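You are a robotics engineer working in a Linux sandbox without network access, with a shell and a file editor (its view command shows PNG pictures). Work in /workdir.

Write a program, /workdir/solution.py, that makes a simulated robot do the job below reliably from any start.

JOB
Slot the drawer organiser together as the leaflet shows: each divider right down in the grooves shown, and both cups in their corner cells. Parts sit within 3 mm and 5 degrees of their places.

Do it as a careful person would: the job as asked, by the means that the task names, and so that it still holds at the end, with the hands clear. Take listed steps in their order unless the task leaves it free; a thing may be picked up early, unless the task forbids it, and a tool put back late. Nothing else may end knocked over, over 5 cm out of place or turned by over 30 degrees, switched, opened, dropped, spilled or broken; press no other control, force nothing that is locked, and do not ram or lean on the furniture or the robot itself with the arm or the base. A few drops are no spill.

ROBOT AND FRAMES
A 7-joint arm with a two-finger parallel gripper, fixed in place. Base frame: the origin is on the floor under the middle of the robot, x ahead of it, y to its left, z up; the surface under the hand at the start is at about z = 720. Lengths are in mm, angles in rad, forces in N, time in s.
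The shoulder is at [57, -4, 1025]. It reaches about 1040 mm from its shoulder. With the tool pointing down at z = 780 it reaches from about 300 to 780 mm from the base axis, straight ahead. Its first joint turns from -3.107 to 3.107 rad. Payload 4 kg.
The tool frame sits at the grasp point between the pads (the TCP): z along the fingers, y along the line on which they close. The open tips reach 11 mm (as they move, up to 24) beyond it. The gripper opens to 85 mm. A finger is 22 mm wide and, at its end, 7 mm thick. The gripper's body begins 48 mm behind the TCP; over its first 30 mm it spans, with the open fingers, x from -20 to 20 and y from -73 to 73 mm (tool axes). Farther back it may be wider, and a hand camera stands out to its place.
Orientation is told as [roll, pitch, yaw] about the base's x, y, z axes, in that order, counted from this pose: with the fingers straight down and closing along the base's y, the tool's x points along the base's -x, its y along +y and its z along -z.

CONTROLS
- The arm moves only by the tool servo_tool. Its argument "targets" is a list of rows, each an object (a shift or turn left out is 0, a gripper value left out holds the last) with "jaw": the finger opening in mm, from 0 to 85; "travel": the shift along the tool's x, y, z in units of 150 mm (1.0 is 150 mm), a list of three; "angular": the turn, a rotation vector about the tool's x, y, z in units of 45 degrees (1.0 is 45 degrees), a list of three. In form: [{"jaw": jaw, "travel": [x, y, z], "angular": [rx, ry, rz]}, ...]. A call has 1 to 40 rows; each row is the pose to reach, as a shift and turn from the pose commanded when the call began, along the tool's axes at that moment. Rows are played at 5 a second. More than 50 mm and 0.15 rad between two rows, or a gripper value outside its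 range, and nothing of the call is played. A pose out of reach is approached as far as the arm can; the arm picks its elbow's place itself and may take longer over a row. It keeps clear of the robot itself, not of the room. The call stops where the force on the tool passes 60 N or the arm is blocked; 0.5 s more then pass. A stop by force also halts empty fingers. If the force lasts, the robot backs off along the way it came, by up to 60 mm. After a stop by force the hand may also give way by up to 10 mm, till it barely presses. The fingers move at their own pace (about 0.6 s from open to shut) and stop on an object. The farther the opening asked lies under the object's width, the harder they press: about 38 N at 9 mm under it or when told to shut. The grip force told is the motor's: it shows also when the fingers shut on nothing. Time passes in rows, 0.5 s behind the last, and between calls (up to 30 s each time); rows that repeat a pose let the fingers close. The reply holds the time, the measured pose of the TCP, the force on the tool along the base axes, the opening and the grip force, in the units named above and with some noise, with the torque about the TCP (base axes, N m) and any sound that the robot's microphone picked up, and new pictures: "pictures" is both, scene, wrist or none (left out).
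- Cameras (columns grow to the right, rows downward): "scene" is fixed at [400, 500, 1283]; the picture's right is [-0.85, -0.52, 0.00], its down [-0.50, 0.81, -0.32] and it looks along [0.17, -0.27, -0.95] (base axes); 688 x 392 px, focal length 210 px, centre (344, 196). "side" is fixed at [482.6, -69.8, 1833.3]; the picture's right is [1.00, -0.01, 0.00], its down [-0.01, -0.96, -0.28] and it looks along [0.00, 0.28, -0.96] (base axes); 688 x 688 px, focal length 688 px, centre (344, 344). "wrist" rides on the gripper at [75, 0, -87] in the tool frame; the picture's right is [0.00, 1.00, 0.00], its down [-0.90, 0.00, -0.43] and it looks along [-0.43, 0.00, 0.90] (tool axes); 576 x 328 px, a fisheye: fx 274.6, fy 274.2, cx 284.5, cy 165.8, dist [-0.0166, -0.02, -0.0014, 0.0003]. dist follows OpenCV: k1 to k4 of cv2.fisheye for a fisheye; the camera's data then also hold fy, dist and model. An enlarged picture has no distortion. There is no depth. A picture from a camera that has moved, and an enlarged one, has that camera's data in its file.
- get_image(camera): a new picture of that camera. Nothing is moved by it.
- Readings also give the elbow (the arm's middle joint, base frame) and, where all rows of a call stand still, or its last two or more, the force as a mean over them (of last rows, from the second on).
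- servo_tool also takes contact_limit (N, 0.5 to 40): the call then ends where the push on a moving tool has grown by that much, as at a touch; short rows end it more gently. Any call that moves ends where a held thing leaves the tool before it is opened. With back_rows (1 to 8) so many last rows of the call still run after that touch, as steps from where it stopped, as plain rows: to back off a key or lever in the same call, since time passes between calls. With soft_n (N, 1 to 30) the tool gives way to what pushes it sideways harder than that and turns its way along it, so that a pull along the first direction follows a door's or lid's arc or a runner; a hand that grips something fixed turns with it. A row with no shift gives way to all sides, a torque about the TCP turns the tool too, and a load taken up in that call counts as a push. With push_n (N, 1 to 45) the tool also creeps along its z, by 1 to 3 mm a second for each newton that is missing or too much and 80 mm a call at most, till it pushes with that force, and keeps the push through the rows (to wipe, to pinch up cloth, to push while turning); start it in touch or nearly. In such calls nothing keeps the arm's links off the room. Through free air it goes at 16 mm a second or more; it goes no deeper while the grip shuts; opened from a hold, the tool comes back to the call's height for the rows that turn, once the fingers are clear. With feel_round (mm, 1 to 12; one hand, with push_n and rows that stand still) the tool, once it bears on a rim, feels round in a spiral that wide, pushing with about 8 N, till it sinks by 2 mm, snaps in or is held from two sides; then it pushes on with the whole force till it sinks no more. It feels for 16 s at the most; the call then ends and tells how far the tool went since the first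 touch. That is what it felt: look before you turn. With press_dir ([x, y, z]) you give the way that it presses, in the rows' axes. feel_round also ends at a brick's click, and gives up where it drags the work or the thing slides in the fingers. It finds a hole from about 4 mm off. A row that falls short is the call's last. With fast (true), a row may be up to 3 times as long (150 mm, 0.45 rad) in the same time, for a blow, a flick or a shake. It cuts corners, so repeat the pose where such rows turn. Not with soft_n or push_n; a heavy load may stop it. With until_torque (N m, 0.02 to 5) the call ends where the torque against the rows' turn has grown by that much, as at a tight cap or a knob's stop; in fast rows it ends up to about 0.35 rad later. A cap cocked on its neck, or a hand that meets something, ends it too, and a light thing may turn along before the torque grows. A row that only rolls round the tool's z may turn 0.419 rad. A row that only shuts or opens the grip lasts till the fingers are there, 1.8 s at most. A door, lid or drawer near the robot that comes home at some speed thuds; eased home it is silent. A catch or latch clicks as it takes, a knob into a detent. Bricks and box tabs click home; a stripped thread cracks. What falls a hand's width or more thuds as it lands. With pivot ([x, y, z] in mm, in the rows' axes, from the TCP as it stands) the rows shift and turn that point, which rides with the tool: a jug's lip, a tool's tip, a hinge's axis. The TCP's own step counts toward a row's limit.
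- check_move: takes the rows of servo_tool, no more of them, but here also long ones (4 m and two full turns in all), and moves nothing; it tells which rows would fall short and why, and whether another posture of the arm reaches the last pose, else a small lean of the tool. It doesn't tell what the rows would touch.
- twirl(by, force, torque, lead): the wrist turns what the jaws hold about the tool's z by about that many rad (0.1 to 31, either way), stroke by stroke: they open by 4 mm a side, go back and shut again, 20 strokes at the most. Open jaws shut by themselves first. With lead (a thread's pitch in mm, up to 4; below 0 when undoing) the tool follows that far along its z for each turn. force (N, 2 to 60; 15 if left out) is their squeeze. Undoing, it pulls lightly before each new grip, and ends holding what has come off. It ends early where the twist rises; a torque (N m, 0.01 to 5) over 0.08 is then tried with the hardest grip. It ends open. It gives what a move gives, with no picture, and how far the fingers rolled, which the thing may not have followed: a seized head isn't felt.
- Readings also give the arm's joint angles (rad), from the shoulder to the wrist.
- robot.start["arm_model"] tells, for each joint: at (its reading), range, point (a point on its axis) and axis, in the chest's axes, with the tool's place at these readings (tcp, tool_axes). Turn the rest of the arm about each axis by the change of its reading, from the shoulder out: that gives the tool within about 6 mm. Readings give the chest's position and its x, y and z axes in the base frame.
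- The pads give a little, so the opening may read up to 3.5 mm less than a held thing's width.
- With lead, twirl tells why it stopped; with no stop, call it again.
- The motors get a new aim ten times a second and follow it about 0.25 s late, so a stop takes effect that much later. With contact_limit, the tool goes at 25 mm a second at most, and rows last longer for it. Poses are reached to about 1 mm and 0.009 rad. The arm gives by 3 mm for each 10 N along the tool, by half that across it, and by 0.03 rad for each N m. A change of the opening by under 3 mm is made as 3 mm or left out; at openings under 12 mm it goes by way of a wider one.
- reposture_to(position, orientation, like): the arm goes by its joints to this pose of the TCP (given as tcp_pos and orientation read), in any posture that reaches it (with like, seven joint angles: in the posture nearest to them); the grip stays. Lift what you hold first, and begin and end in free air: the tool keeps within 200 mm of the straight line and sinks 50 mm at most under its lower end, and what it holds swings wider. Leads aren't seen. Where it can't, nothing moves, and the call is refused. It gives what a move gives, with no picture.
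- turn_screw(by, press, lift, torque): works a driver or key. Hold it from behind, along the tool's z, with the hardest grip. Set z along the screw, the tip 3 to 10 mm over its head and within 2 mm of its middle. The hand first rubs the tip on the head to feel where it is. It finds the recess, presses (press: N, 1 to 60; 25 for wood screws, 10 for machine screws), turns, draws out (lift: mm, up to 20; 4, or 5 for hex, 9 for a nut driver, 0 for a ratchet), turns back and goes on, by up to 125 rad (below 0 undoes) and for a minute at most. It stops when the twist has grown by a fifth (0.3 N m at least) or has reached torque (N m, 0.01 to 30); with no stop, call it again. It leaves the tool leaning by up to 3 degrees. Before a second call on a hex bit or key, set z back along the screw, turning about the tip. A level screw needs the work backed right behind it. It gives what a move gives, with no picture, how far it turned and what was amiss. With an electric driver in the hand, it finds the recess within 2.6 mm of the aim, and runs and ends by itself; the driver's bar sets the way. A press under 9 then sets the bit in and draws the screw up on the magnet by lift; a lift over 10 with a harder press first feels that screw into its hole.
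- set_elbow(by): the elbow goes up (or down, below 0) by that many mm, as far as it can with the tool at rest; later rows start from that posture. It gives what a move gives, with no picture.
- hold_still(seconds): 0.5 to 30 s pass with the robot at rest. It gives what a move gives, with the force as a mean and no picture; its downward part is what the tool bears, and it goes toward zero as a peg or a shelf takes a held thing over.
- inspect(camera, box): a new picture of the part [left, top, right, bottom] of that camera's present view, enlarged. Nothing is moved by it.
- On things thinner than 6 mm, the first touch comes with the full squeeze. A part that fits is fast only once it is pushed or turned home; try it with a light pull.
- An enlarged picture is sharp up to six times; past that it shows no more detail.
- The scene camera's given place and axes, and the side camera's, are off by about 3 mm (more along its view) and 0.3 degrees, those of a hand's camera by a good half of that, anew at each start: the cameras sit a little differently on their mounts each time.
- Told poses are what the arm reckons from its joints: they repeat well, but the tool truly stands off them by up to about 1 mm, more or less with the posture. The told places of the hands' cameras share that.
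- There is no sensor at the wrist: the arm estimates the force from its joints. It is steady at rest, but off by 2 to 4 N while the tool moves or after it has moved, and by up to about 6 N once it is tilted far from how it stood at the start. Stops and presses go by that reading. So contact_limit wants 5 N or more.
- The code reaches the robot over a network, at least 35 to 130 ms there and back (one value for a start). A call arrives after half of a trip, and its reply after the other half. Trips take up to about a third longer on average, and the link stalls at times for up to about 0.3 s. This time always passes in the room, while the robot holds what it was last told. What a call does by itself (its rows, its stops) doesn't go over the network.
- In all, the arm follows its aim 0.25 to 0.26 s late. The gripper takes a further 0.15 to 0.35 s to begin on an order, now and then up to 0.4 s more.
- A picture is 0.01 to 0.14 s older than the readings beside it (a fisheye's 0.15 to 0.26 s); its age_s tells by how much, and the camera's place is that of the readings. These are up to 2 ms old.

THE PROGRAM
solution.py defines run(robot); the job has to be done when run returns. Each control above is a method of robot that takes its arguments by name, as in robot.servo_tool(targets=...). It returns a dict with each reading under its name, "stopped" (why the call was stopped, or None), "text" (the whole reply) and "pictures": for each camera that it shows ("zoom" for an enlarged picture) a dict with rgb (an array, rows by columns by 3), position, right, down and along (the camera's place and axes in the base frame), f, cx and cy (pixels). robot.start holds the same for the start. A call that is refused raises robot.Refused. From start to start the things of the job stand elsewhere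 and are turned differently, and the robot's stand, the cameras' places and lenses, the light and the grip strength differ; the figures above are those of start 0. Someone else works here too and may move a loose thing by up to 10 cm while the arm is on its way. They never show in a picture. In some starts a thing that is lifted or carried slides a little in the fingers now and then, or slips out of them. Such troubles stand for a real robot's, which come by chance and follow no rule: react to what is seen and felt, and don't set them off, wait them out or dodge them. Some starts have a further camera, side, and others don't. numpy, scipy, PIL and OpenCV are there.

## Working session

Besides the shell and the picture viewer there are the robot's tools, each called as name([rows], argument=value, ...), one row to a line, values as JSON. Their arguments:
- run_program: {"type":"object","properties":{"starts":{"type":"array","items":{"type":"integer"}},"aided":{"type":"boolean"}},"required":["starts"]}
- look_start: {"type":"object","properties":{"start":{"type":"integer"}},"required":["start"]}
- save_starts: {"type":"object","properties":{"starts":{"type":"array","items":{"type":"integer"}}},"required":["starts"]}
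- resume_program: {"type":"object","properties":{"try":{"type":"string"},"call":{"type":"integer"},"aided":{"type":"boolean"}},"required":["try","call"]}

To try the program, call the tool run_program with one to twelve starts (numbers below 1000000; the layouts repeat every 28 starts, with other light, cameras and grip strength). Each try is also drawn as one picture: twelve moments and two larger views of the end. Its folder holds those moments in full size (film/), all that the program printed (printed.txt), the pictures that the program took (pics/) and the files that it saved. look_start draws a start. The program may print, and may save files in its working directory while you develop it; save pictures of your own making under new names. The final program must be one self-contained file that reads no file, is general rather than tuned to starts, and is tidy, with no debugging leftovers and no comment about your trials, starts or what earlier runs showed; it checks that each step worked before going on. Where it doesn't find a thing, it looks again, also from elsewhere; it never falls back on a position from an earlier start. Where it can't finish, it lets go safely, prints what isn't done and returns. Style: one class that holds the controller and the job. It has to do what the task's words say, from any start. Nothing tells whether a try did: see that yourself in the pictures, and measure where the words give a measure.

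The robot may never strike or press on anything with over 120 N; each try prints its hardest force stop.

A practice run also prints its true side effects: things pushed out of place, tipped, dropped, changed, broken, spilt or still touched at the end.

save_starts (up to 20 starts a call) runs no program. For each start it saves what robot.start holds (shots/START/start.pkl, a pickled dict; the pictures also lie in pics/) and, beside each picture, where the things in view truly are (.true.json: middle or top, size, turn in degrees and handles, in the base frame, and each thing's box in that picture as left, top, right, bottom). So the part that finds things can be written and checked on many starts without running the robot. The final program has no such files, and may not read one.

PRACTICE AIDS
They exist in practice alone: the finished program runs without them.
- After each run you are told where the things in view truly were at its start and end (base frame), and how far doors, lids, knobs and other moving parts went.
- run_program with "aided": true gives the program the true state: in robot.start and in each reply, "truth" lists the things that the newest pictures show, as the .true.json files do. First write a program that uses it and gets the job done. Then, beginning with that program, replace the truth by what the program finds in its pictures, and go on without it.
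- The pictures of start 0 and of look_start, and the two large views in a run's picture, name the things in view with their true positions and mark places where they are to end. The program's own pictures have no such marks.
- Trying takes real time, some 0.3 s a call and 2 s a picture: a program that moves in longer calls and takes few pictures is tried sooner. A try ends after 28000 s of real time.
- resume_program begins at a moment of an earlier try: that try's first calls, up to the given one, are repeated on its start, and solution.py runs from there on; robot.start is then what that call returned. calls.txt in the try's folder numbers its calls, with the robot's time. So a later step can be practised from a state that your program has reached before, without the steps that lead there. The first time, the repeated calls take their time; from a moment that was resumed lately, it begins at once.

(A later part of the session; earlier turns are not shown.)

```bash
cd /workdir; sed -n 1,480p dev/main.py
```

```text
"""Slots the drawer organiser together: long, cross and short dividers, then the cups.

Things are found by matching box models of the kit to the edges in the hand camera's pictures.
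Poses are 4 x 4 matrices in mm.  A thing's frame sits in the middle of its top, x along its length.
"""
from itertools import product
from types import SimpleNamespace as Record

import cv2
import numpy as np
from scipy.spatial.transform import Rotation

QUARTER = np.pi / 2
inv = np.linalg.inv
norm = np.linalg.norm


class Organiser:
    SIZE = {'tray': (360, 208, 45), 'long': (345, 10, 40), 'cross': (192, 8, 40),
            'short': (60, 6, 40), 'cup': (52, 52, 54)}
    GROOVES = ((-115, 3.45), (-60, 3.45), (-5, 3.45), (50.2, 4.7), (112.1, 4.7))   # place, half width
    RAIL = 33.0                              # the long dividers' distance from the tray's middle
    BOARD_TINT = (-0.015, -0.21)             # log red / green and log blue / green in white light
    FLOOR, BOARD_TOP, BENCH = -40, -45, -57  # heights from the tray's rim
    RIM = 777                                # about where the rim is in the base frame

    # The leaflet's steps in the tray's frame (x towards the wide grooves): kind, x, y, turn.
    PLAN = (('long', 0, 33, 0), ('long', 0, -33, 0),
            ('cross', 50.2, 0, QUARTER), ('cross', 112.1, 0, QUARTER),
            ('short', -115, 66.2, QUARTER), ('short', -60, 66.2, QUARTER), ('short', -5, 66.2, QUARTER),
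            ('short', -60, 0, QUARTER), ('short', -115, -66.2, QUARTER),
            ('cup', 143.1, 66, 0), ('cup', 143.1, -66, 0))
    # The kit board's holders: the first places to look for a divider.
    HOLDERS = (('long', 0, 134, 0), ('long', 0, -134, 0),
               ('cross', -228, 0, QUARTER), ('cross', 228, 0, QUARTER),
               ('short', -280, 60, QUARTER), ('short', -280, -54.5, QUARTER), ('short', 280, 60, QUARTER),
               ('short', 280, -54.5, QUARTER), ('short', 335, -54.5, QUARTER))

    SHOULDER = np.array([60.0, 0.0, 1025.0])
    HAND_LENGTH, ARM_LENGTH = 309.5, 722.0   # wrist centre to TCP; usable shoulder to wrist centre
    DOWN = np.diag([-1.0, 1.0, -1.0, 1.0])
    VIEW_SIGMA = (0.3, 0.3, 0.3, 0.001, 0.001, 0.001)

    def __init__(self, robot):
        self.robot = robot
        self.note(robot.start)
        self.aim = self.tool
        self.models = {kind: self.build_model(kind) for kind in self.SIZE}
        self.random = np.random.default_rng(0)
        self.mount_error = np.eye(4)
        self.mounts = []
        self.cast = np.zeros(2)
        self.tray = None
        self.parts = []
        self.missed = (0, 0)                 # where a part last went missing, in the tray's frame
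        self.held = None
        self.hold = np.eye(4)                # the held part's pose in the tool's frame
        self.drift = np.eye(4)               # takes the arm's told poses to where the last view shows them

    # ------------------------------------------------------------------ geometry

    @staticmethod
    def pose(x=0.0, y=0.0, z=0.0, rx=0.0, ry=0.0, rz=0.0):
        T = np.eye(4)
        T[:3, :3] = Rotation.from_rotvec([rx, ry, rz]).as_matrix()
        T[:3, 3] = x, y, z
        return T

    @staticmethod
    def poses(twists):
        T = np.tile(np.eye(4), (len(twists), 1, 1))
        T[:, :3, :3] = Rotation.from_rotvec(twists[:, 3:]).as_matrix()
        T[:, :3, 3] = twists[:, :3]
        return T

    @staticmethod
    def twist(T):
        return np.r_[T[:3, 3], Rotation.from_matrix(T[:3, :3]).as_rotvec()]

    @staticmethod
    def carry(T, points):
        """The points moved by a pose, or by each of a stack of poses."""
        return points @ np.swapaxes(T[..., :3, :3], -1, -2) + T[..., None, :3, 3]

    @staticmethod
    def inside(boxes, points, margin=0.0):
        p = points[:, None]
        return ((p > boxes[:, :, 0] - margin) & (p < boxes[:, :, 1] + margin)).all(2).any(1)

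    @staticmethod
    def corners(box):
        return np.array(np.meshgrid(*box)).reshape(3, -1).T

    @staticmethod
    def between(half, gaps):
        """The stretches of -half .. half that the gaps (middle, half width) leave."""
        ends = [-half] + [mid + side * width for mid, width in gaps for side in (-1, 1)] + [half]
        return list(zip(ends[::2], ends[1::2]))

    def block(self, kind):
        length, width, height = self.SIZE[kind]
        return [(-length / 2, length / 2), (-width / 2, width / 2), (-height, 0)]

    def boxes(self, kind):
        x, y, z = self.block(kind)
        if kind == 'tray':
            rails = [(-self.RAIL, 5.55), (self.RAIL, 5.55)]
            boxes = [[x, y, (z[0], self.FLOOR)]]
            for side in (-1, 1):
                boxes += [[x, (side * 96.7, side * y[1]), z], [(side * 172.8, side * x[1]), y, z]]
                boxes += [[rib, (side * 94, side * 97), z] for rib in self.between(173, self.GROOVES)]
                boxes += [[(side * 170.1, side * 173), rib, z] for rib in self.between(97, rails)]
        elif kind == 'long':
            boxes = [[stretch, y, z] for stretch in self.between(x[1], self.GROOVES)]
            boxes += [[(mid - w, mid + w), (-2.65, 2.65), z] for mid, w in self.GROOVES[:3]]
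            boxes += [[(mid - w, mid + w), y, (z[0], z[0] / 2)] for mid, w in self.GROOVES[3:]]
        elif kind == 'cross':
            boxes = [[leg, y, z] for leg in self.between(x[1], [(-self.RAIL, 5.75), (self.RAIL, 5.75)])]
            boxes += [[x, y, (z[0] / 2, 0)]]
        elif kind == 'cup':
            boxes = [[x, y, (z[0], z[0] + 3)]]
            for wall in ((x[0], x[0] + 3), (x[1] - 3, x[1])):
                boxes += [[x, wall, z], [wall, y, z]]
        else:
            boxes = [[x, y, z]]
        return np.sort(np.array(boxes, float), axis=2)

    def edges(self, boxes, spacing):
        """Points on the convex edges of a union of boxes, with each edge's direction and two face normals."""
        axes = np.eye(3)
        rows = []
        for box in boxes:
            for a in range(3):
                b, c = (a + 1) % 3, (a + 2) % 3
                length = box[a, 1] - box[a, 0]
                count = int(np.ceil(spacing(length)))
                for share in (np.arange(count) + 0.5) / count:
                    for i, j in np.ndindex(2, 2):
                        point = axes[a] * (box[a, 0] + share * length) + axes[b] * box[b, i] + axes[c] * box[c, j]
                        rows.append((point, axes[a], axes[b] * (2 * i - 1), axes[c] * (2 * j - 1)))
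        point, way, n1, n2 = np.array(rows).transpose(1, 0, 2)
        filled = sum(self.inside(boxes, point + 0.05 * (i * n1 + j * n2) + 0.013 * way).astype(int)
                     for i in (-1, 1) for j in (-1, 1))
        keep = filled == 1
        bevel = 0.13 * (n1 + n2)
        return Record(point=(point - bevel)[keep], way=way[keep], n1=n1[keep], n2=n2[keep])

    def build_model(self, kind):
        boxes, block = self.boxes(kind), np.array([self.block(kind)], float)
        outline = self.edges(block, lambda length: length ** 0.5 / 1.5)
        if kind in ('cup', 'tray'):
            rim = (outline.point[:, 2] > -1) & (outline.way[:, 2] == 0)
            wall = 3 if kind == 'cup' else 10
            up = np.tile([0.0, 0.0, 1.0], (rim.sum(), 1))
            inner = outline.point[rim] - (wall - 0.26) * (outline.n1 + outline.n2 - [0, 0, 1])[rim]
            for name, more in (('point', inner), ('way', outline.way[rim]), ('n1', up), ('n2', up)):
                setattr(outline, name, np.r_[getattr(outline, name), more])
        core = block[0, :, 0] + np.random.default_rng(1).uniform(0.12, 0.88, (24, 3)) * self.SIZE[kind]
        if kind == 'cup':
            core = inner + 1.5 * (inner / np.abs(inner).max(1, keepdims=True))
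        return Record(boxes=boxes, edges=self.edges(boxes, lambda length: length / 2.5), outline=outline, core=core)

    @staticmethod
    def tip_length(gap):
        return 24 - (gap / 2 - 5) ** 2 / 108

    def hand_boxes(self, gap):
        half, tip = gap / 2, self.tip_length(gap)
        finger = [((-11, 11), (half, half + 7), (tip - 38, tip)),
                  ((-11, 11), (half + 7, half + 14), (tip - 38, tip - 12)),
                  ((-14, 14), (half + 2, half + 22), (tip - 48, tip - 28)),
                  ((-19, 19), (half + 1, half + 33), (tip - 62, tip - 42)),
                  ((-20, 20), (half + 20, min(half + 48, 73)), (-78, tip - 56))]
        boxes = [(x, (side * y[0], side * y[1]), z) for x, y, z in finger for side in (-1, 1)]
        boxes += [((-20, 20), (-73, 73), (-85, -50)), ((-58, 43), (-45, 45), (-260, -82)),
                  ((43, 98), (-45, 45), (-170, -80))]
        return np.sort(np.array(boxes, float), axis=2)

    # ------------------------------------------------------------------ arm

    def note(self, reply):
        self.reply = reply
        self.tool = self.DOWN.copy()
        self.tool[:3, :3] = Rotation.from_euler('xyz', reply['orientation']).as_matrix() @ self.DOWN[:3, :3]
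        self.tool[:3, 3] = reply['tcp_pos']
        self.gap = reply['finger_gap']

    def play(self, path, jaw=None, **options):
        """Runs the tool through the poses, one a row.  False if it was stopped."""
        for first in range(0, len(path), 20):
            rows = []
            for T in path[first:first + 20]:
                step = self.twist(inv(self.aim) @ T)
                rows.append({'travel': list(step[:3] / 150), 'angular': list(step[3:] / (np.pi / 4))})
                if jaw is not None:
                    rows[-1]['jaw'] = float(jaw)
            self.note(self.robot.servo_tool(targets=rows, pictures='none', **options))
            self.aim = self.tool if self.reply['stopped'] else T
            if self.reply['stopped']:
                return False
        return True

    def bearing(self, T):
        x, y = T[:2, 3] - self.SHOULDER[:2]
        return np.arctan2(y, x)

    @staticmethod
    def heading(T):
        """The tool's turn about the vertical, whatever its lean."""
        return np.arctan2(-T[0, 1] - T[1, 0], T[1, 1] - T[0, 0])

    def wrist_angle(self, T):
        """About what the last joint reads at that pose."""
        return (self.heading(T) - self.bearing(T)) % (2 * np.pi) - np.pi

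    def stretch(self, T):
        return norm(T[:3, 3] - self.HAND_LENGTH * T[:3, 2] - self.SHOULDER)

    def line(self, start, goal, step):
        """Poses from start to goal, easing in and out, turning the way that the last joint allows."""
        turn = (self.heading(goal) - self.heading(start) + np.pi) % (2 * np.pi) - np.pi
        last_joint = self.reply['joint angles'][6] + turn - self.bearing(goal) + self.bearing(start)
        turn += 2 * np.pi * round((self.wrist_angle(goal) - last_joint) / (2 * np.pi)) * (abs(turn) > 0.3)
        lean = self.twist(inv(self.pose(rz=turn) @ start) @ goal)[3:]
        count = int(np.ceil(1.5 * max(norm(goal[:3, 3] - start[:3, 3]) / step,
                                      (abs(turn) + norm(lean)) / 0.14, 0.1)))
        path = []
        for share in np.arange(1, count + 1) / count:
            share = share * share * (3 - 2 * share)
            T = self.pose(rz=share * turn) @ start @ self.pose(0, 0, 0, *(share * lean))
            T[:3, 3] = start[:3, 3] + share * (goal[:3, 3] - start[:3, 3])
            path.append(T)
        return path

    def move(self, *goals, jaw=None, step=45):
        """Through free air by way of the goals.  False if it was stopped."""
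        self.aim = self.tool
        path = []
        for goal in goals:
            path += self.line(path[-1] if path else self.aim, goal, step)
        return self.play(path + [goals[-1]], jaw)

    def feel(self, goal, force):
        """Slowly towards the goal, ending at a touch.  True if it got there."""
        return self.play(self.line(self.aim, goal, 6), contact_limit=force)

    def grip(self, jaw):
        self.play([self.aim] * 3, jaw)

    def raised(self, T, height):
        return self.pose(z=height) @ T

    def lowest(self, T):
        """The height of the lowest point of the hand and its load, with the tool at that pose."""
        points = self.corners([(-11, 11), (-self.gap / 2 - 7, self.gap / 2 + 7), (0, 24)])
        if self.held:
            points = np.r_[points, self.carry(self.hold, self.corners(self.block(self.held.kind)))]
        return self.carry(T, points)[:, 2].min()

    def travel(self, goal, jaw=None):
        """Up, across above the kit, and down to the goal.  False if it was stopped."""
        start = self.tool
        if norm(goal[:2, 3] - start[:2, 3]) < 12 and norm(self.twist(inv(start) @ goal)[3:]) < 0.2:
            return self.move(goal, jaw=jaw, step=20)
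        rise, drop = (max(self.RIM + 32 - self.lowest(T), 0) for T in (start, goal))
        if rise > 1 and not self.move(self.raised(start, rise), step=25):
            return False
        goals = [self.raised(goal, drop), goal] if drop > 1 else [goal]
        return self.move(*goals, jaw=jaw, step=30 if self.held else 45)

    def told(self, T):
        """The pose to ask of the arm for the tool to stand at T as the views show things."""
        return inv(self.drift) @ T

    # ------------------------------------------------------------------ pictures

    def make_view(self, picture):
        told = np.eye(4)
        told[:3] = np.stack([picture[key] for key in ('right', 'down', 'along', 'position')], axis=1)
        told[:3, :3] = Rotation.from_matrix(told[:3, :3]).as_matrix()
        rgb = np.asarray(picture['rgb'], np.float32)
        light = np.log(cv2.GaussianBlur(rgb, (0, 0), 0.8) + 4)
        height, width = rgb.shape[:2]
        view = Record(told=told, T=told, lens=picture, sharp=cv2.GaussianBlur(rgb, (0, 0), 0.6),
                      tint=light[..., ::2] - light[..., 1:2], usable=np.zeros((height, width), np.uint8))
        view.usable[3:-3, 3:-3] = 1
        gx, gy = (cv2.Sobel(np.log(view.sharp + 20), cv2.CV_32F, *order) / 8 for order in ((1, 0), (0, 1)))
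        xx, yy, xy = (gx * gx).sum(2), (gy * gy).sum(2), (gx * gy).sum(2)
        view.field = np.dstack([xx - yy, 2 * xy]) / (xx + yy + 0.035 ** 2)[..., None]
        return view

    def look(self):
        """A picture from the hand camera, with the fingers and the lens's dark corners masked."""
        view = self.make_view(self.robot.get_image(camera='wrist')['pictures']['wrist'])
        self.mounts.append(self.twist(inv(self.tool) @ view.told))
        turn = Rotation.from_rotvec(np.array(self.mounts)[:, 3:]).mean().as_rotvec()
        view.tool = view.told @ inv(self.pose(*np.mean(self.mounts, axis=0)[:3], *turn))
        view.T = view.told @ self.mount_error
        rows, columns = np.indices(view.usable.shape)
        view.usable[np.hypot(rows - rows.mean(), columns - columns.mean()) > 0.485 * columns.shape[1]] = 0
        hand = np.zeros_like(view.usable)
        for box in self.hand_boxes(self.gap)[:10]:
            self.paint(hand, view, self.carry(view.tool, self.corners(box)))
        view.usable[cv2.dilate(hand, np.ones((7, 7), np.uint8)) > 0] = 0
        return view

    @staticmethod
    def image_of(lens, points):
        """Pixels of points that are given in the camera's frame."""
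        x, y, z = np.moveaxis(points, -1, 0)
        if 'dist' in lens:
            radius = np.hypot(x, y) + 1e-9
            angle = np.minimum(np.arctan2(radius, z), 1.5)
            scale = angle * np.polyval(np.r_[lens['dist'][::-1], 1], angle * angle) / radius
        else:
            scale = 1 / np.maximum(z, 1)
        return np.stack([lens['cx'] + lens['f'] * scale * x,
                         lens['cy'] + lens.get('fy', lens['f']) * scale * y], axis=-1)

    def project(self, view, points):
        return self.image_of(view.lens, (points - view.T[:3, 3]) @ view.T[:3, :3])

    @staticmethod
    def sample(image, pixels):
        """The image at the nearest pixels; beyond its border, at the border."""
        columns, rows = np.moveaxis(np.rint(pixels).astype(int), -1, 0)
        return image[np.clip(rows, 0, image.shape[0] - 1), np.clip(columns, 0, image.shape[1] - 1)]

    def paint(self, mask, view, points):
        cv2.fillConvexPoly(mask, cv2.convexHull(np.rint(self.project(view, points)).astype(np.int32)), 1)

    def cover(self, view, things, margin):
        """The pixels that these things take up."""
        mask = np.zeros_like(view.usable)
        for thing in things:
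            for box in self.models[thing.kind].boxes[thing.kind == 'tray':]:
                cuts = np.linspace(*box[0], int((box[0, 1] - box[0, 0]) / 50) + 2)
                for piece in zip(cuts, cuts[1:]):
                    self.paint(mask, view, self.carry(thing.T, self.corners([piece, box[1], box[2]])))
        return cv2.dilate(mask, np.ones((2 * margin + 1,) * 2, np.uint8)) > 0

    def colour(self, view, kind):
        """How much each pixel looks like the tray's yellow, the cups' white or the dividers' brown, from 0 to 1."""
        red, blue = np.moveaxis(view.tint - self.cast, -1, 0)
        if kind == 'tray':
            lit = (view.usable > 0) & (view.sharp.min(2) > 25)
            low, high = np.percentile((red - blue)[lit], (50, 85))
            return np.clip((red - blue - low) / (high - low + 1e-3), 0, 1) * lit
        if kind == 'cup':
            return cv2.dilate(np.clip((blue - 0.6 * np.abs(red - 0.02) + 0.19) / 0.06, 0, 1), np.ones((3, 3), np.uint8))
        return np.clip((red + 0.3 * blue - 0.075) / 0.05, 0, 1)

    # ------------------------------------------------------------------ fitting

    def in_sight(self, view, thing):
        """Indices of the thing's edge points that the view shows."""
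        edges = self.models[thing.kind].edges
        points = self.carry(thing.T, edges.point)
        chosen = np.flatnonzero(self.sample(view.usable, self.project(view, points)))
        for other in [self.tray] + self.parts + [thing]:
            start = self.carry(inv(other.T), points[chosen])
            ray = self.carry(inv(other.T), view.T[None, :3, 3]) - start
            ray = ray / norm(ray, axis=1, keepdims=True) + 1e-9
            boxes = self.models[other.kind].boxes + np.array([0.2, -0.2])
            ends = (boxes - start[:, None, :, None]) / ray[:, None, :, None]
            chosen = chosen[~(ends.max(3).min(2) > np.maximum(ends.min(3).max(2), 0)).any(1)]
        return chosen

    def match(self, view, thing, chosen, reach):
        """Seeks each edge point's edge in the picture, up to reach pixels across it.

        Gives the offsets, their weights, and their slopes for twists of the thing and of the camera."""
        edges = self.models[thing.kind].edges
        to_camera = inv(view.T) @ thing.T
        points = self.carry(to_camera, edges.point[chosen])
        pixels = self.image_of(view.lens, points)
        slopes = np.stack([self.image_of(view.lens, points + 0.01 * e) - pixels for e in np.eye(3)], axis=2) / 0.01
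        along = np.einsum('nij,nj->ni', slopes, edges.way[chosen] @ to_camera[:3, :3].T)
        length = norm(along, axis=1)
        along /= length[:, None] + 1e-9
        across = along[:, ::-1] * [-1, 1]
        steps = np.arange(-reach - 1, reach + 1.01, 0.25)
        profile = 0
        for shift in (-0.8, 0.8):
            grid = ((pixels + shift * along)[:, None] + steps[:, None] * across[:, None]).astype(np.float32)
            profile = profile + cv2.remap(view.sharp, grid[..., 0], grid[..., 1], cv2.INTER_CUBIC) / 2
        push = np.einsum('ni,nij->nj', across, slopes)
        own = push @ to_camera[:3, :3]
        change = profile[:, 4:] - profile[:, :-4]
        rise = norm(change, axis=2)
        if thing.kind in ('tray', 'cup'):    # a rim is brighter than what lies beside it
            normal = (edges.n1 + edges.n2)[chosen]
            outwards = (own * normal)[:, :2].sum(1) * (normal[:, 2] > 0)
            rise[change.sum(2) * outwards[:, None] > 0] = 0
        before, rise, after, steps = rise[:, :-2], rise[:, 1:-1], rise[:, 2:], steps[3:-3]
        merit = np.where((rise > before) & (rise >= after), rise, 0) * np.exp(-(steps / reach) ** 2)
        best = np.arange(len(chosen)), merit.argmax(1)
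        offset = steps[best[1]] + (before - after)[best] / (8 * (before + after - 2 * rise)[best] - 1e-6)
        weight = np.clip((rise[best] - 4) / 16, 0, 1) * (merit[best] > 0) * np.clip(length * 2.5, 0, 1)
        return (np.clip(offset, -reach - 1, reach + 1), weight,
                np.c_[own, np.cross(edges.point[chosen], own)], -np.c_[push, np.cross(points, push)])

    def fit(self, views, free, anchors=(), view_sigma=None, mount_sigma=None, reaches=(4, 2.5, 1.5, 1.5)):
        """Moves the free things (thing, sigmas) till their edges lie on those in the views.

        With view_sigma each camera pose gives too, and with mount_sigma the camera's place on the hand.
        Each thing gets a quality: the share of its edges in sight that were met."""
        things = [thing for thing, _ in free] + list(anchors)
        movers = things[:len(free)] + list(views)
        sigmas = [sigma for _, sigma in free] + [view_sigma] * len(views) + [mount_sigma]
        stiffness = np.concatenate([np.full(6, 1e14) if s is None else np.array(s, float) ** -2 for s in sigmas])
        starts = [mover.T for mover in movers]
        state = np.zeros(len(stiffness))
        sight = [(v, t, self.in_sight(view, thing)) for v, view in enumerate(views) for t, thing in enumerate(things)]
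        sight = [entry for entry in sight if len(entry[2])]
        for thing in things:
            thing.quality, thing.seen = 0.0, 0
        if not sight:
            return
        for reach in reaches:
            rows = []
            for v, t, chosen in sight:
                offset, weight, by_thing, by_camera = self.match(views[v], things[t], chosen, reach)
                slopes = np.zeros((len(chosen), len(sigmas), 6))
                slopes[:, len(free) + v] = slopes[:, -1] = by_camera
                if t < len(free):
                    slopes[:, t] = by_thing
                rows.append((offset, weight, slopes.reshape(len(chosen), -1), np.full(len(chosen), t)))
            offset, weight, slopes, owner = (np.concatenate(column) for column in zip(*rows))
            trust = weight = weight * (1.5 / reach) ** 2
            for _ in range(5):
                weighted = slopes.T * trust
                step = np.linalg.solve(weighted @ slopes + np.diag(stiffness), weighted @ offset - stiffness * state)
                miss = offset - slopes @ step
                trust = weight / (1 + (miss / (0.3 * reach)) ** 2)
            state += step
            changes = self.poses(state.reshape(-1, 6))
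            for i, mover in enumerate(movers):
                mover.T = starts[i] @ (changes[i] if i < len(free) else changes[-1] @ changes[i])
        self.mount_error = self.mount_error @ changes[-1]
        for t, thing in enumerate(things):
            mine = owner == t
            thing.seen = int(mine.sum())
            met = ((np.abs(miss) < 0.7) & (weight > 0.1))[mine]
            ways = self.models[thing.kind].edges.way[np.concatenate([np.zeros(0, int)] + [c for _, i, c in sight if i == t])]
            lengthwise = ways[:, 0] != 0
            thing.quality = (met.sum() + 4 * met[~lengthwise].sum()) / max(len(met) + 4 * (~lengthwise).sum(), 1)

    def likeness(self, kind, candidates, layers):
        """How well each candidate pose's outline lies on edges, and its body on the right colour."""
        model = self.models[kind]
        outline = model.outline
        edge = edges_seen = body = body_seen = 0
        for view, field, colour in layers:
            to_camera = inv(view.T) @ candidates
            points = self.carry(to_camera, outline.point)
            pixels = self.image_of(view.lens, points)
            x, y = np.moveaxis(self.image_of(view.lens, self.carry(to_camera, outline.point + outline.way)) - pixels, -1, 0)
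            ray = inv(to_camera)[:, None, :3, 3] - outline.point
            shown = (((ray * outline.n1).sum(2) > 0) | ((ray * outline.n2).sum(2) > 0)) * self.sample(view.usable, pixels)
            found = self.sample(field, pixels)
            edge += (shown * ((y * y - x * x) * found[..., 0] - 2 * x * y * found[..., 1]) / (x * x + y * y + 0.01)).sum(1)
            edges_seen += shown.sum(1)
            pixels = self.image_of(view.lens, self.carry(to_camera, model.core))
            shown = self.sample(view.usable, pixels)
            body += (shown * self.sample(colour, pixels)).sum(1)
            body_seen += shown.sum(1)
        return edge / (edges_seen + 0.15 * len(outline.point)) + 0.5 * body / (body_seen + 3)

    def climb(self, kind, seeds, views, spread, colours, keep):
        """Random hill climbing from the best seeds, coarse to fine.  Gives poses, best first."""
        for blur, scale, count in ((3, 1, keep), (2, 0.6, keep // 2), (1.2, 0.3, keep // 4), (0.6, 0.12, keep // 8)):
            layers = [(view, cv2.GaussianBlur(view.field, (0, 0), blur) * (1 + 0.4 * blur), colour)
                      for view, colour in zip(views, colours)]
            scores = np.concatenate([self.likeness(kind, seeds[i:i + 2000], layers) for i in range(0, len(seeds), 2000)])
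            order = np.argsort(-scores)[:max(count, 1)]
            seeds, scores = seeds[order], scores[order]
            tries = max(24, 300 // len(seeds))
            for _ in range(4):
                twists = self.random.normal(size=(len(seeds) * tries, 6)) * spread * scale
```

```bash
cd /workdir; sed -n 480,1000p dev/main.py
```

```text
                twists = self.random.normal(size=(len(seeds) * tries, 6)) * spread * scale
                twists *= self.random.uniform(size=twists.shape) < 0.6
                twists[::tries] = 0
                trials = np.repeat(seeds, tries, axis=0) @ self.poses(twists)
                scores = self.likeness(kind, trials, layers).reshape(-1, tries)
                seeds = trials[scores.argmax(1) + tries * np.arange(len(seeds))]
                scores = scores.max(1)
        return seeds[np.argsort(-scores)]

    # ------------------------------------------------------------------ finding the tray

    def spot_tray(self, views):
        """The likeliest pose of the tray anywhere before the robot, its y pointing away from the robot."""
        seeds = self.poses(self.random.uniform([150, -700, self.RIM, 0, 0, 0], [850, 700, self.RIM, 0, 0, np.pi], (25000, 6)))
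        colours = [self.colour(view, 'tray') for view in views]
        T = self.climb('tray', seeds, views, np.array([14, 14, 3, 0, 0, 0.07]), colours, keep=160)[0]
        return T if T[:2, 1] @ T[:2, 3] > 0 else T @ self.pose(rz=np.pi)

    def over(self, x, y, height, turn):
        """The tool pointing down over a place in the tray's frame; at turn 0 the camera is on its -x side."""
        return self.tray.T @ self.pose(x, y, height, rz=turn) @ self.DOWN

    def viewpoint(self, x, y, height, turn):
        """The same, swung about that place towards the robot till it is in reach."""
        T, place = self.over(x, y, height, turn), self.pose(*self.over(x, y, 0, 0)[:3, 3])
        swing = place @ self.pose(rz=self.bearing(place)) @ self.pose(ry=-0.03) @ self.pose(rz=-self.bearing(place)) @ inv(place)
        for _ in range(30):
            if self.stretch(T) < self.ARM_LENGTH - 20:
                break
            T = swing @ T
        return T

    def unwind(self, bearing):
        """High up and near the robot, takes the posture that leaves every joint room for the job."""
        high = lambda angle, turn: self.pose(rz=angle) @ self.pose(480, 0, 1090, rz=turn) @ self.DOWN
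        joints = self.reply['joint angles']
        if joints[1] > 0 and abs(joints[2]) < QUARTER:
            self.move(high(bearing, np.pi))
            return
        self.move(high(self.bearing(self.tool), self.heading(self.tool) - self.bearing(self.tool)))
        goal = high(bearing, np.pi)
        try:
            self.note(self.robot.reposture_to(position=list(goal[:3, 3]), orientation=[0, 0, self.heading(goal)],
                                              like=[bearing, 0.3, 0, 1.4, 0, 1.4, 0]))
        except self.robot.Refused:
            self.move(goal)

    def find_tray(self):
        likely = self.bearing(self.spot_tray([self.make_view(self.robot.start['pictures']['scene']), self.look()]))
        self.unwind(likely)
        for bearing in (likely, 0.5, 0, 1, -0.5, -1):
            self.move(self.pose(rz=bearing) @ self.pose(560, 0, 1080, rz=np.pi) @ self.DOWN @ self.pose(ry=0.25), jaw=85)
            view = self.look()
            self.tray = Record(kind='tray', T=self.spot_tray([view]))
            self.fit([view], [(self.tray, (9, 9, 9, 1e-5, 1e-5, 0.05))])
            if self.tray.quality > 0.4:
                return
        raise RuntimeError('the tray was not found')

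    def survey(self):
        """Views from several sides fix the tray and the camera's place on the hand, and show the parts."""
        views = []
        for x, y, height, turn in ((0, 50, 250, -QUARTER), (230, 60, 160, -QUARTER), (130, 0, 160, np.pi),
                                   (-130, 0, 160, np.pi), (-230, 60, 160, -QUARTER)):
            self.move(self.viewpoint(x, y, height, turn), jaw=85)
            views.append(self.look())
        self.calibrate(views)
        self.balance(views)
        self.find_parts(views)

    def calibrate(self, views):
        """Fits the tray and the camera's mount; the uneven grooves tell which way round the tray is."""
        guess, fits = self.pose(z=self.RIM - self.tray.T[2, 3]) @ self.tray.T, []
        for turn in (0, np.pi):
            for shift in ((0, 0), (3, 0), (-3, 0), (0, 3), (0, -3)):
                self.tray.T, self.mount_error = guess @ self.pose(*shift, rz=turn), np.eye(4)
                for view in views:
                    view.T = view.told
                self.fit(views, [(self.tray, (9, 9, 0.3, 1e-5, 1e-5, 0.05))], view_sigma=self.VIEW_SIGMA,
                         mount_sigma=(2, 2, 2, 0.004, 0.004, 0.004), reaches=(6, 4, 2.5, 1.5, 1.5))
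                fits.append((self.tray.quality, self.tray.T, self.mount_error, [view.T for view in views]))
        self.tray.quality, self.tray.T, self.mount_error, cameras = max(fits, key=lambda fit: fit[0])
        for view, T in zip(views, cameras):
            view.T = T
        if self.tray.quality < 0.5:
            raise RuntimeError('the tray does not look as expected')

    def balance(self, views):
        """Reads the camera's colour cast off the bare board."""
        bare = self.carry(self.tray.T, np.array([(side * x, y, self.BOARD_TOP) for side in (-1, 1)
                                                 for x in range(260, 380, 10) for y in (-125, -115, -5, 5, 115)]))
        tints = []
        for view in views:
            pixels = self.project(view, bare)
            tints += list(self.sample(view.tint, pixels)[self.sample(view.usable, pixels) > 0])
        self.cast = np.median(tints, axis=0) - self.BOARD_TINT

    # ------------------------------------------------------------------ finding the parts

    def colour_share(self, part, views):
        shares = []
        for view in views:
            pixels = self.project(view, self.carry(part.T, self.models[part.kind].core))
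            shares += list(self.sample(self.colour(view, part.kind), pixels)[self.sample(view.usable, pixels) > 0])
        return sum(shares) / (len(shares) + 1)

    def refine(self, part, views, sigma, shifts=(0,)):
        """Fits the part from some places along its length, a long one both ways round.  True if it is there."""
        start, fits = part.T, []
        for shift in shifts:
            for turn in (0, np.pi)[:1 + (part.kind == 'long')]:
                part.T = start @ self.pose(shift, rz=turn)
                self.fit(views, [(part, sigma)])
                fits.append((part.quality, part.T))
            if max(quality for quality, _ in fits) > 0.8:
                break
        part.quality, part.T = max(fits, key=lambda fit: fit[0])
        if part.quality > (0.6 if part.kind == 'cup' else 0.48) and part.seen > 20 and self.colour_share(part, views) > 0.5:
            return True
        part.T = start
        return False

    def seek_in(self, kind, views, colours, middle):
        """The best fit of a part that stands within 100 mm of that place in the tray's frame, or None."""
        places = np.r_[middle, -25] + self.random.uniform(-1, 1, (5000, 3)) * [100, 100, 0]
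        votes = seen = 0
        for view, colour in zip(views, colours):
            pixels = self.project(view, self.carry(self.tray.T, places))
            shown = self.sample(view.usable, pixels).astype(int)
            filled = cv2.dilate(colour, np.ones((31, 31) if kind == 'cup' else (3, 3), np.uint8))
            votes, seen = votes + shown * self.sample(filled, pixels), seen + shown
        places = places[votes > 0.6 * seen]
        if len(places) < 10:
            return None
        twists = np.zeros((6000, 6))
        twists[:, :2] = self.random.choice(places, len(twists))[:, :2]
        twists[:, 2] = self.random.choice([self.BOARD_TOP, self.BENCH], len(twists)) + self.SIZE[kind][2]
        twists[:, 5] = self.random.uniform(-np.pi, np.pi, len(twists))
        seeds = self.tray.T @ self.poses(twists)
        if kind == 'cup':
            tilts = self.random.normal(size=twists.shape) * [0, 0, 0, 0.15, 0.15, 0]
            seeds = seeds @ self.pose(z=-27) @ self.poses(tilts) @ self.pose(z=27)
            spread, sigma = (5, 5, 5, 0.12, 0.12, 0.15), (3, 3, 3, 0.1, 0.1, 0.1)
        else:
            spread, sigma = (8, 4, 2, 0, 0, 8 / self.SIZE[kind][0]), (5, 3, 2, 0.01, 0.01, 0.05)
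        found = []
        for T in self.climb(kind, seeds, views, np.array(spread), colours, keep=64):
            part = Record(kind=kind, T=T, step=None)
            if all(norm(T[:3, 3] - other.T[:3, 3]) > 15 for other in self.parts) and self.refine(part, views, sigma, (0, -4, 4)):
                found.append(part)
        return max(found, key=lambda part: part.quality, default=None)

    def seek(self, kind, views, near):
        """A part of that kind that is not known yet, sought outwards from a place in the tray's frame, or None."""
        colours = [self.colour(view, kind) * ~self.cover(view, self.parts, 2) for view in views]
        tiles = [near] + sorted(((x, y) for x in range(-450, 451, 180) for y in (-170, 0, 170)),
                                key=lambda tile: norm(np.subtract(tile, near)))
        for middle in tiles:
            part = self.seek_in(kind, views, colours, middle)
            if part:
                self.parts.append(part)
                return part
        return None

    def find_parts(self, views):
        empty = []
        for kind, x, y, turn in self.HOLDERS:
            part = Record(kind=kind, T=self.tray.T @ self.pose(x, y, self.BOARD_TOP + 40, rz=turn), step=None)
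            if self.refine(part, views, (3, 2, 0.5, 0.005, 0.005, 0.02)):
                self.parts.append(part)
            else:
                empty.append((kind, (x, y)))
        for kind, near in empty + [('cup', (-370, 60)), ('cup', (370, 60))]:
            self.seek(kind, views, near)

    def observe(self):
        """A new view, brought onto the tray where it shows enough of it."""
        view = self.look()
        expected = view.T
        if self.held:
            self.held.T = view.tool @ self.hold
        self.fit([view], [], [self.tray], view_sigma=(0.5, 0.5, 0.5, 0.001, 0.001, 0.001))
        if self.tray.quality < 0.4 or self.tray.seen < 120:
            view.T = expected
        self.drift = view.T @ inv(expected)
        self.aim = self.tool = view.tool
        return view

    def search(self, kind):
        """Looks again for a part, first round the place where one went missing, then all over the kit."""
        x, y = self.missed
        for places in ([(x - 50, y), (x + 50, y)], [(-300, 40), (0, 40), (300, 40)], [(300, -90), (0, -90), (-300, -90)]):
            views = []
            for px, py in places:
                self.travel(self.viewpoint(np.clip(px, -430, 380), np.clip(py, -150, 60), 170, -QUARTER), jaw=85)
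                views.append(self.observe())
            if self.seek(kind, views, self.missed):
                return
        raise RuntimeError(f'no {kind} was found')

    def forget(self, part):
        self.missed = (inv(self.tray.T) @ part.T)[:2, 3]
        self.parts = [other for other in self.parts if other is not part]

    # ------------------------------------------------------------------ planning

    def seat(self, step):
        """The pose of a step's part when it is home, shifted as its loose neighbours stand."""
        def planned(kind, x, y, turn):
            return self.tray.T @ self.pose(x, y, self.FLOOR + self.SIZE[kind][2], rz=turn)

        T, shifts = planned(*step), []
        block = np.array([self.block(step[0])])
        for thing in [self.tray] + [part for part in self.parts if part.step]:
            points = self.models[thing.kind].edges.point
            ideal = self.carry(planned(*thing.step) if thing is not self.tray else thing.T, points)
            touching = self.inside(block, self.carry(inv(T), ideal), 2.5)
            if touching.any():
                shifts.append((self.carry(thing.T, points) - ideal)[touching].mean(0))
        return self.pose(*np.clip(np.mean(shifts, axis=0)[:2], -0.6, 0.6)) @ T

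    def turns(self, kind):
        """The turns about the vertical that leave a part as it was."""
        return {'long': (0,), 'cup': (0, QUARTER, np.pi, -QUARTER)}.get(kind, (0, np.pi))

    def clearance(self, T, gap, but):
        """How near the hand comes to the board, the tray or any other part."""
        boxes = self.hand_boxes(gap)
        points = np.concatenate([self.carry(inv(T) @ thing.T, self.models[thing.kind].edges.point)
                                 for thing in [self.tray] + self.parts if thing is not but])
        points = points[norm(points, axis=1) < 170][:, None]
        apart = norm(np.maximum(np.maximum(boxes[:, :, 0] - points, points - boxes[:, :, 1]), 0), axis=2)
        lowest = self.carry(T, np.concatenate([self.corners(box) for box in boxes]))[:, 2].min()
        return min(apart.min(initial=99), lowest - self.RIM - self.BOARD_TOP)

    def effort(self, T):
        """How awkward the pose is for the arm, counting the way up from it."""
        stretch = max(self.stretch(T), self.stretch(self.raised(T, 50)))
        if stretch > self.ARM_LENGTH or abs(self.wrist_angle(T)) > 2.75:
            return np.inf
        return 0.2 * self.wrist_angle(T) ** 2 + (max(stretch - 690, 400 - stretch, 0) / 30) ** 2

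    def placing(self, step, hold):
        """The effort of putting a part that is held so into its seat, and the seat, turned to suit the arm."""
        seat = self.seat(step)
        choices = [seat @ self.pose(rz=turn) for turn in self.turns(step[0])]
        return min(((self.effort(T @ inv(hold)), T) for T in choices), key=lambda choice: choice[0])

    def opening(self, kind):
        return self.SIZE[kind][1] + (20 if kind == 'cup' else 13)

    def plan_grasp(self, part, step):
        """The tool's pose in the part's frame for the grip that best suits the arm and the room, or None."""
        kind = part.kind
        shifts = {'long': (0, -25, 25, -50, 50), 'cross': (12, 0), 'short': (0, -10, 10), 'cup': (0,)}[kind]
        leans = np.radians(np.arange(-60, 61, 4) if kind == 'cup' else np.arange(-28, 29, 4))
        choices = []
        for turn, shift, lean in product(self.turns('cup' if kind == 'cup' else 'short'), shifts, leans):
            final = kind != 'cup' or abs(lean) < 0.15
            for depth in ((21, 15, 11) if kind != 'cup' else (11,) if final else (30,)):
                grasp = (self.pose(rz=turn) @ self.pose(z=11 * abs(np.sin(lean)) - depth) @ self.DOWN
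                         @ self.pose(shift, ry=lean) @ self.pose(z=-self.tip_length(self.SIZE[kind][1])))
                cost = self.effort(part.T @ grasp) + 6 * abs(lean) + abs(shift - shifts[0]) / 25
                cost += 3 * (not final) + (21 - depth) / 5 * (kind != 'cup')
                choices.append((cost, grasp, final))
        best = np.inf, None
        for cost, grasp, final in sorted(choices, key=lambda choice: choice[0]):
            if cost >= best[0]:
                break
            room = self.clearance(part.T @ grasp, self.opening(kind), part)
            cost += max(4 - room, 0) ** 2 / 2 + (self.placing(step, inv(grasp))[0] if final else 0)
            if room > 0.5 and cost < best[0]:
                best = cost, grasp
        return best[1]

    # ------------------------------------------------------------------ handling

    def holding(self):
        """True while the fingers stand apart by the held part's thickness; else the part counts as lost."""
        if self.held and not -4 < self.gap - self.SIZE[self.held.kind][1] < 2.5:
            self.held.T = self.tool @ self.hold
            self.forget(self.held)
            self.held = None
        return self.held is not None

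    def pick(self, step):
        """Takes the nearest part for the step, after a close look at it."""
        kind, seat = step[0], self.seat(step)
        loose = [part for part in self.parts if part.kind == kind and not part.step]
        if not loose:
            return self.search(kind)
        plans = [(part, self.plan_grasp(part, step)) for part in loose]
        plans = [(part, grasp) for part, grasp in plans if grasp is not None]
        if not plans:
            raise RuntimeError(f'there is no way to grip a {kind}')
        part, grasp = min(plans, key=lambda plan: norm(plan[0].T[:3, 3] - seat[:3, 3]) + 1000 * (1 + plan[1][2, 2]))
        above = self.pose(z=50 if kind == 'cup' else 42)
        sigma = (3, 3, 2, 0.05, 0.05, 0.1) if kind == 'cup' else (2, 2, 0.3, 0.003, 0.003, 0.03)
        for _ in range(3):
            goal = self.told(part.T @ above @ grasp)
            if not self.travel(goal, jaw=self.opening(kind)):
                return
            if not self.refine(part, [self.observe()], sigma, (0, -4, 4)):
                return self.forget(part)
            grasp = self.plan_grasp(part, step)
            if grasp is None:
                return
            change = self.twist(inv(goal) @ self.told(part.T @ above @ grasp))
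            if norm(change[:3]) < 8 and norm(change[3:]) < 0.12:
                break
        else:
            return
        top = self.told(part.T @ above @ grasp)
        if self.move(top) and self.feel(self.told(part.T @ grasp), 10):
            self.grip(max(self.SIZE[kind][1] - 10, 0))
            self.held, self.hold = part, inv(self.drift @ self.tool) @ part.T
            self.hold[1, 3] = 0
            if self.holding():
                self.move(self.raised(self.tool, 18), step=6)
                return
            self.grip(self.opening(kind))
        self.move(top, step=15)

    def sight_held(self):
        """Measures how the part sits in the fingers, and how the loose dividers stand.  False if it is not seen."""
        view, part = self.observe(), self.held
        tool = self.drift @ view.tool
        part.T = tool @ self.hold
        sigma = (3, 0.5, 1.5, 0.003, 0.03, 0.003) if part.kind != 'cup' else (3, 3, 3, 0.05, 0.05, 0.02)
        if not self.refine(part, [view], sigma, (0, -3, 3, -6, 6, -10, 10)):
            return False
        self.hold = inv(tool) @ part.T
        self.fit([view], [(other, (0.2, 0.2, 0.02, 1e-4, 1e-4, 0.001)) for other in self.parts if other.step])
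        return True

    def slanted(self, seat, depth, along=0.0, across=0.0, rise=0.0):
        """The tool's pose that puts the held part's leading corner so deep under the rim, its other end higher by rise."""
        length, _, height = self.SIZE[self.held.kind]
        end = -1 if (inv(self.tray.T) @ seat @ self.pose(1))[1, 3] ** 2 > (inv(self.tray.T) @ seat)[1, 3] ** 2 else 1
        corner = self.pose(end * length / 2, 0, -height)
        return self.told(seat @ self.pose(end * along, across, -self.FLOOR - depth) @ corner
                         @ self.pose(ry=end * np.arcsin(rise / length)) @ inv(corner) @ inv(self.hold))

    def heights(self, part, seat):
        """How far the part's lower corners stand above their places."""
        corners = self.corners(self.block(part.kind))
        return (self.carry(part.T, corners) - self.carry(seat, corners))[corners[:, 2] < 0, 2]

    def insert(self, step):
        """Lowers one end into its groove, then the other, pushes the part home and lets go.  False if it caught."""
        kind = step[0]
        rise = {'long': 10, 'cross': 9, 'short': 7, 'cup': 3}[kind]
        depth = -28
        for _ in range(5):
            goal = self.slanted(self.placing(step, self.hold)[1], depth, -1, 0, rise)
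            if not (self.travel(goal) and self.holding() and self.sight_held()):
                return False
            seat = self.placing(step, self.hold)[1]
            change = self.twist(inv(self.tool) @ self.slanted(seat, depth, -1, 0, rise))
            if depth == -4 and norm(change[:3]) < 1.5 and norm(change[3:]) < 0.02:
                break
            depth = -4
        else:
            return False
        shake = ((0.8, 0), (1.2, 1.1), (1.3, 1.1), (1.6, -1.1), (1.7, -1.1), (2.4, 0))
        path = [self.slanted(seat, depth, -1, across, rise) for depth, across in ((-2.5, 0), (-1, 0), *shake, (3.5, 0))]
        path += [self.slanted(seat, 3.5, 0.7, 0, rise)] * 2
        path += [self.slanted(seat, 3.5, 0.7, across, 3.5 - depth) for depth, across in ((-1.5, 0), *shake)]
        path += [self.slanted(seat, 5, 0.3), self.slanted(seat, 8)]
        entered = (self.play(path, contact_limit=25) and self.holding() and self.sight_held()
                   and self.heights(self.held, seat).max() < -self.FLOOR - 3.5)
        if entered and self.push_home(seat):
            self.let_go()
            return True
        if self.holding():
            self.move(self.raised(self.tool, self.RIM + 10 - self.lowest(self.tool)), step=6)
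        return False

    def push_home(self, seat):
        """Pushes the held part down to the floor, rocking it a little where it catches on the way."""
        for _ in range(3):
            self.feel(self.slanted(seat, -self.FLOOR + 3), 12)
            if not self.holding():
                return False
            left = self.heights(Record(kind=self.held.kind, T=self.drift @ self.tool @ self.hold), seat).mean()
            if left < 2:
                return True
            depth = -self.FLOOR - left + 1
            self.play([self.slanted(seat, depth, along, across) for along, across in
                       ((1.2, 0), (-1.2, 0), (0, 1.2), (0, -1.2), (0, 0)) for _ in range(2)], contact_limit=25)
        return False

    def let_go(self):
        self.held.T = self.drift @ self.tool @ self.hold
        width, self.held = self.SIZE[self.held.kind][1], None
        self.grip(width + 10)
        self.move(self.raised(self.tool, self.RIM + 25 - self.lowest(self.tool)), step=12)

    def set_down(self):
        """Stands the held part on a free spot of the board, to take it anew."""
        part, choices = self.held, []
        for x, y, turn in product((-345, 345), (-55, 0, 55, -100, 100), np.arange(24) * np.pi / 12):
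            T = self.tray.T @ self.pose(x, y, self.BOARD_TOP + self.SIZE[part.kind][2], rz=turn)
            if all(norm(T[:2, 3] - other.T[:2, 3]) > 90 for other in self.parts if other is not part):
                choices.append((self.effort(T @ inv(self.hold)) + self.effort(T @ self.DOWN) + abs(y + 55) / 100, T))
        for cost, T in sorted(choices, key=lambda choice: choice[0]):
            if cost < np.inf and self.clearance(T @ inv(self.hold), self.opening(part.kind), part) > 3:
                break
        else:
            raise RuntimeError('there is no free spot on the board')
        if self.travel(self.told(self.raised(T, 25) @ inv(self.hold))) and self.holding() and self.sight_held():
            self.move(self.told(self.raised(T, 12) @ inv(self.hold)), step=10)
            self.feel(self.told(self.raised(T, -2) @ inv(self.hold)), 8)
            self.let_go()

    def seated(self, part, step):
        """Looks at a part that was let go; if it is home, it counts as placed."""
        _, x, y, _ = step
        self.travel(self.viewpoint(x - 45 * (part.kind != 'long'), y / 2, 100, -QUARTER), jaw=85)
        view, seat = self.observe(), self.seat(step)
        if not self.refine(part, [view], (1, 0.7, 2, 0.01, 0.02, 0.01)):
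            self.forget(part)
            return False
        if np.abs(self.heights(part, seat)).max() < 2 and norm(part.T[:2, 3] - seat[:2, 3]) < 2.5:
            part.step = step
        return part.step is not None

    # ------------------------------------------------------------------ the job

    def carry_out(self, step):
        for _ in range(16):
            part = self.held
            if not self.holding():
                self.pick(step)
            elif part.kind == 'cup' and self.hold[2, 2] > -0.97:
                self.set_down()
            elif self.insert(step) and self.seated(part, step):
                return
        raise RuntimeError(f'a {step[0]} would not go into its place')

    def work(self):
        self.find_tray()
        self.survey()
        for step in self.PLAN:
            self.carry_out(step)
        self.travel(self.viewpoint(0, 0, 200, -QUARTER))
```

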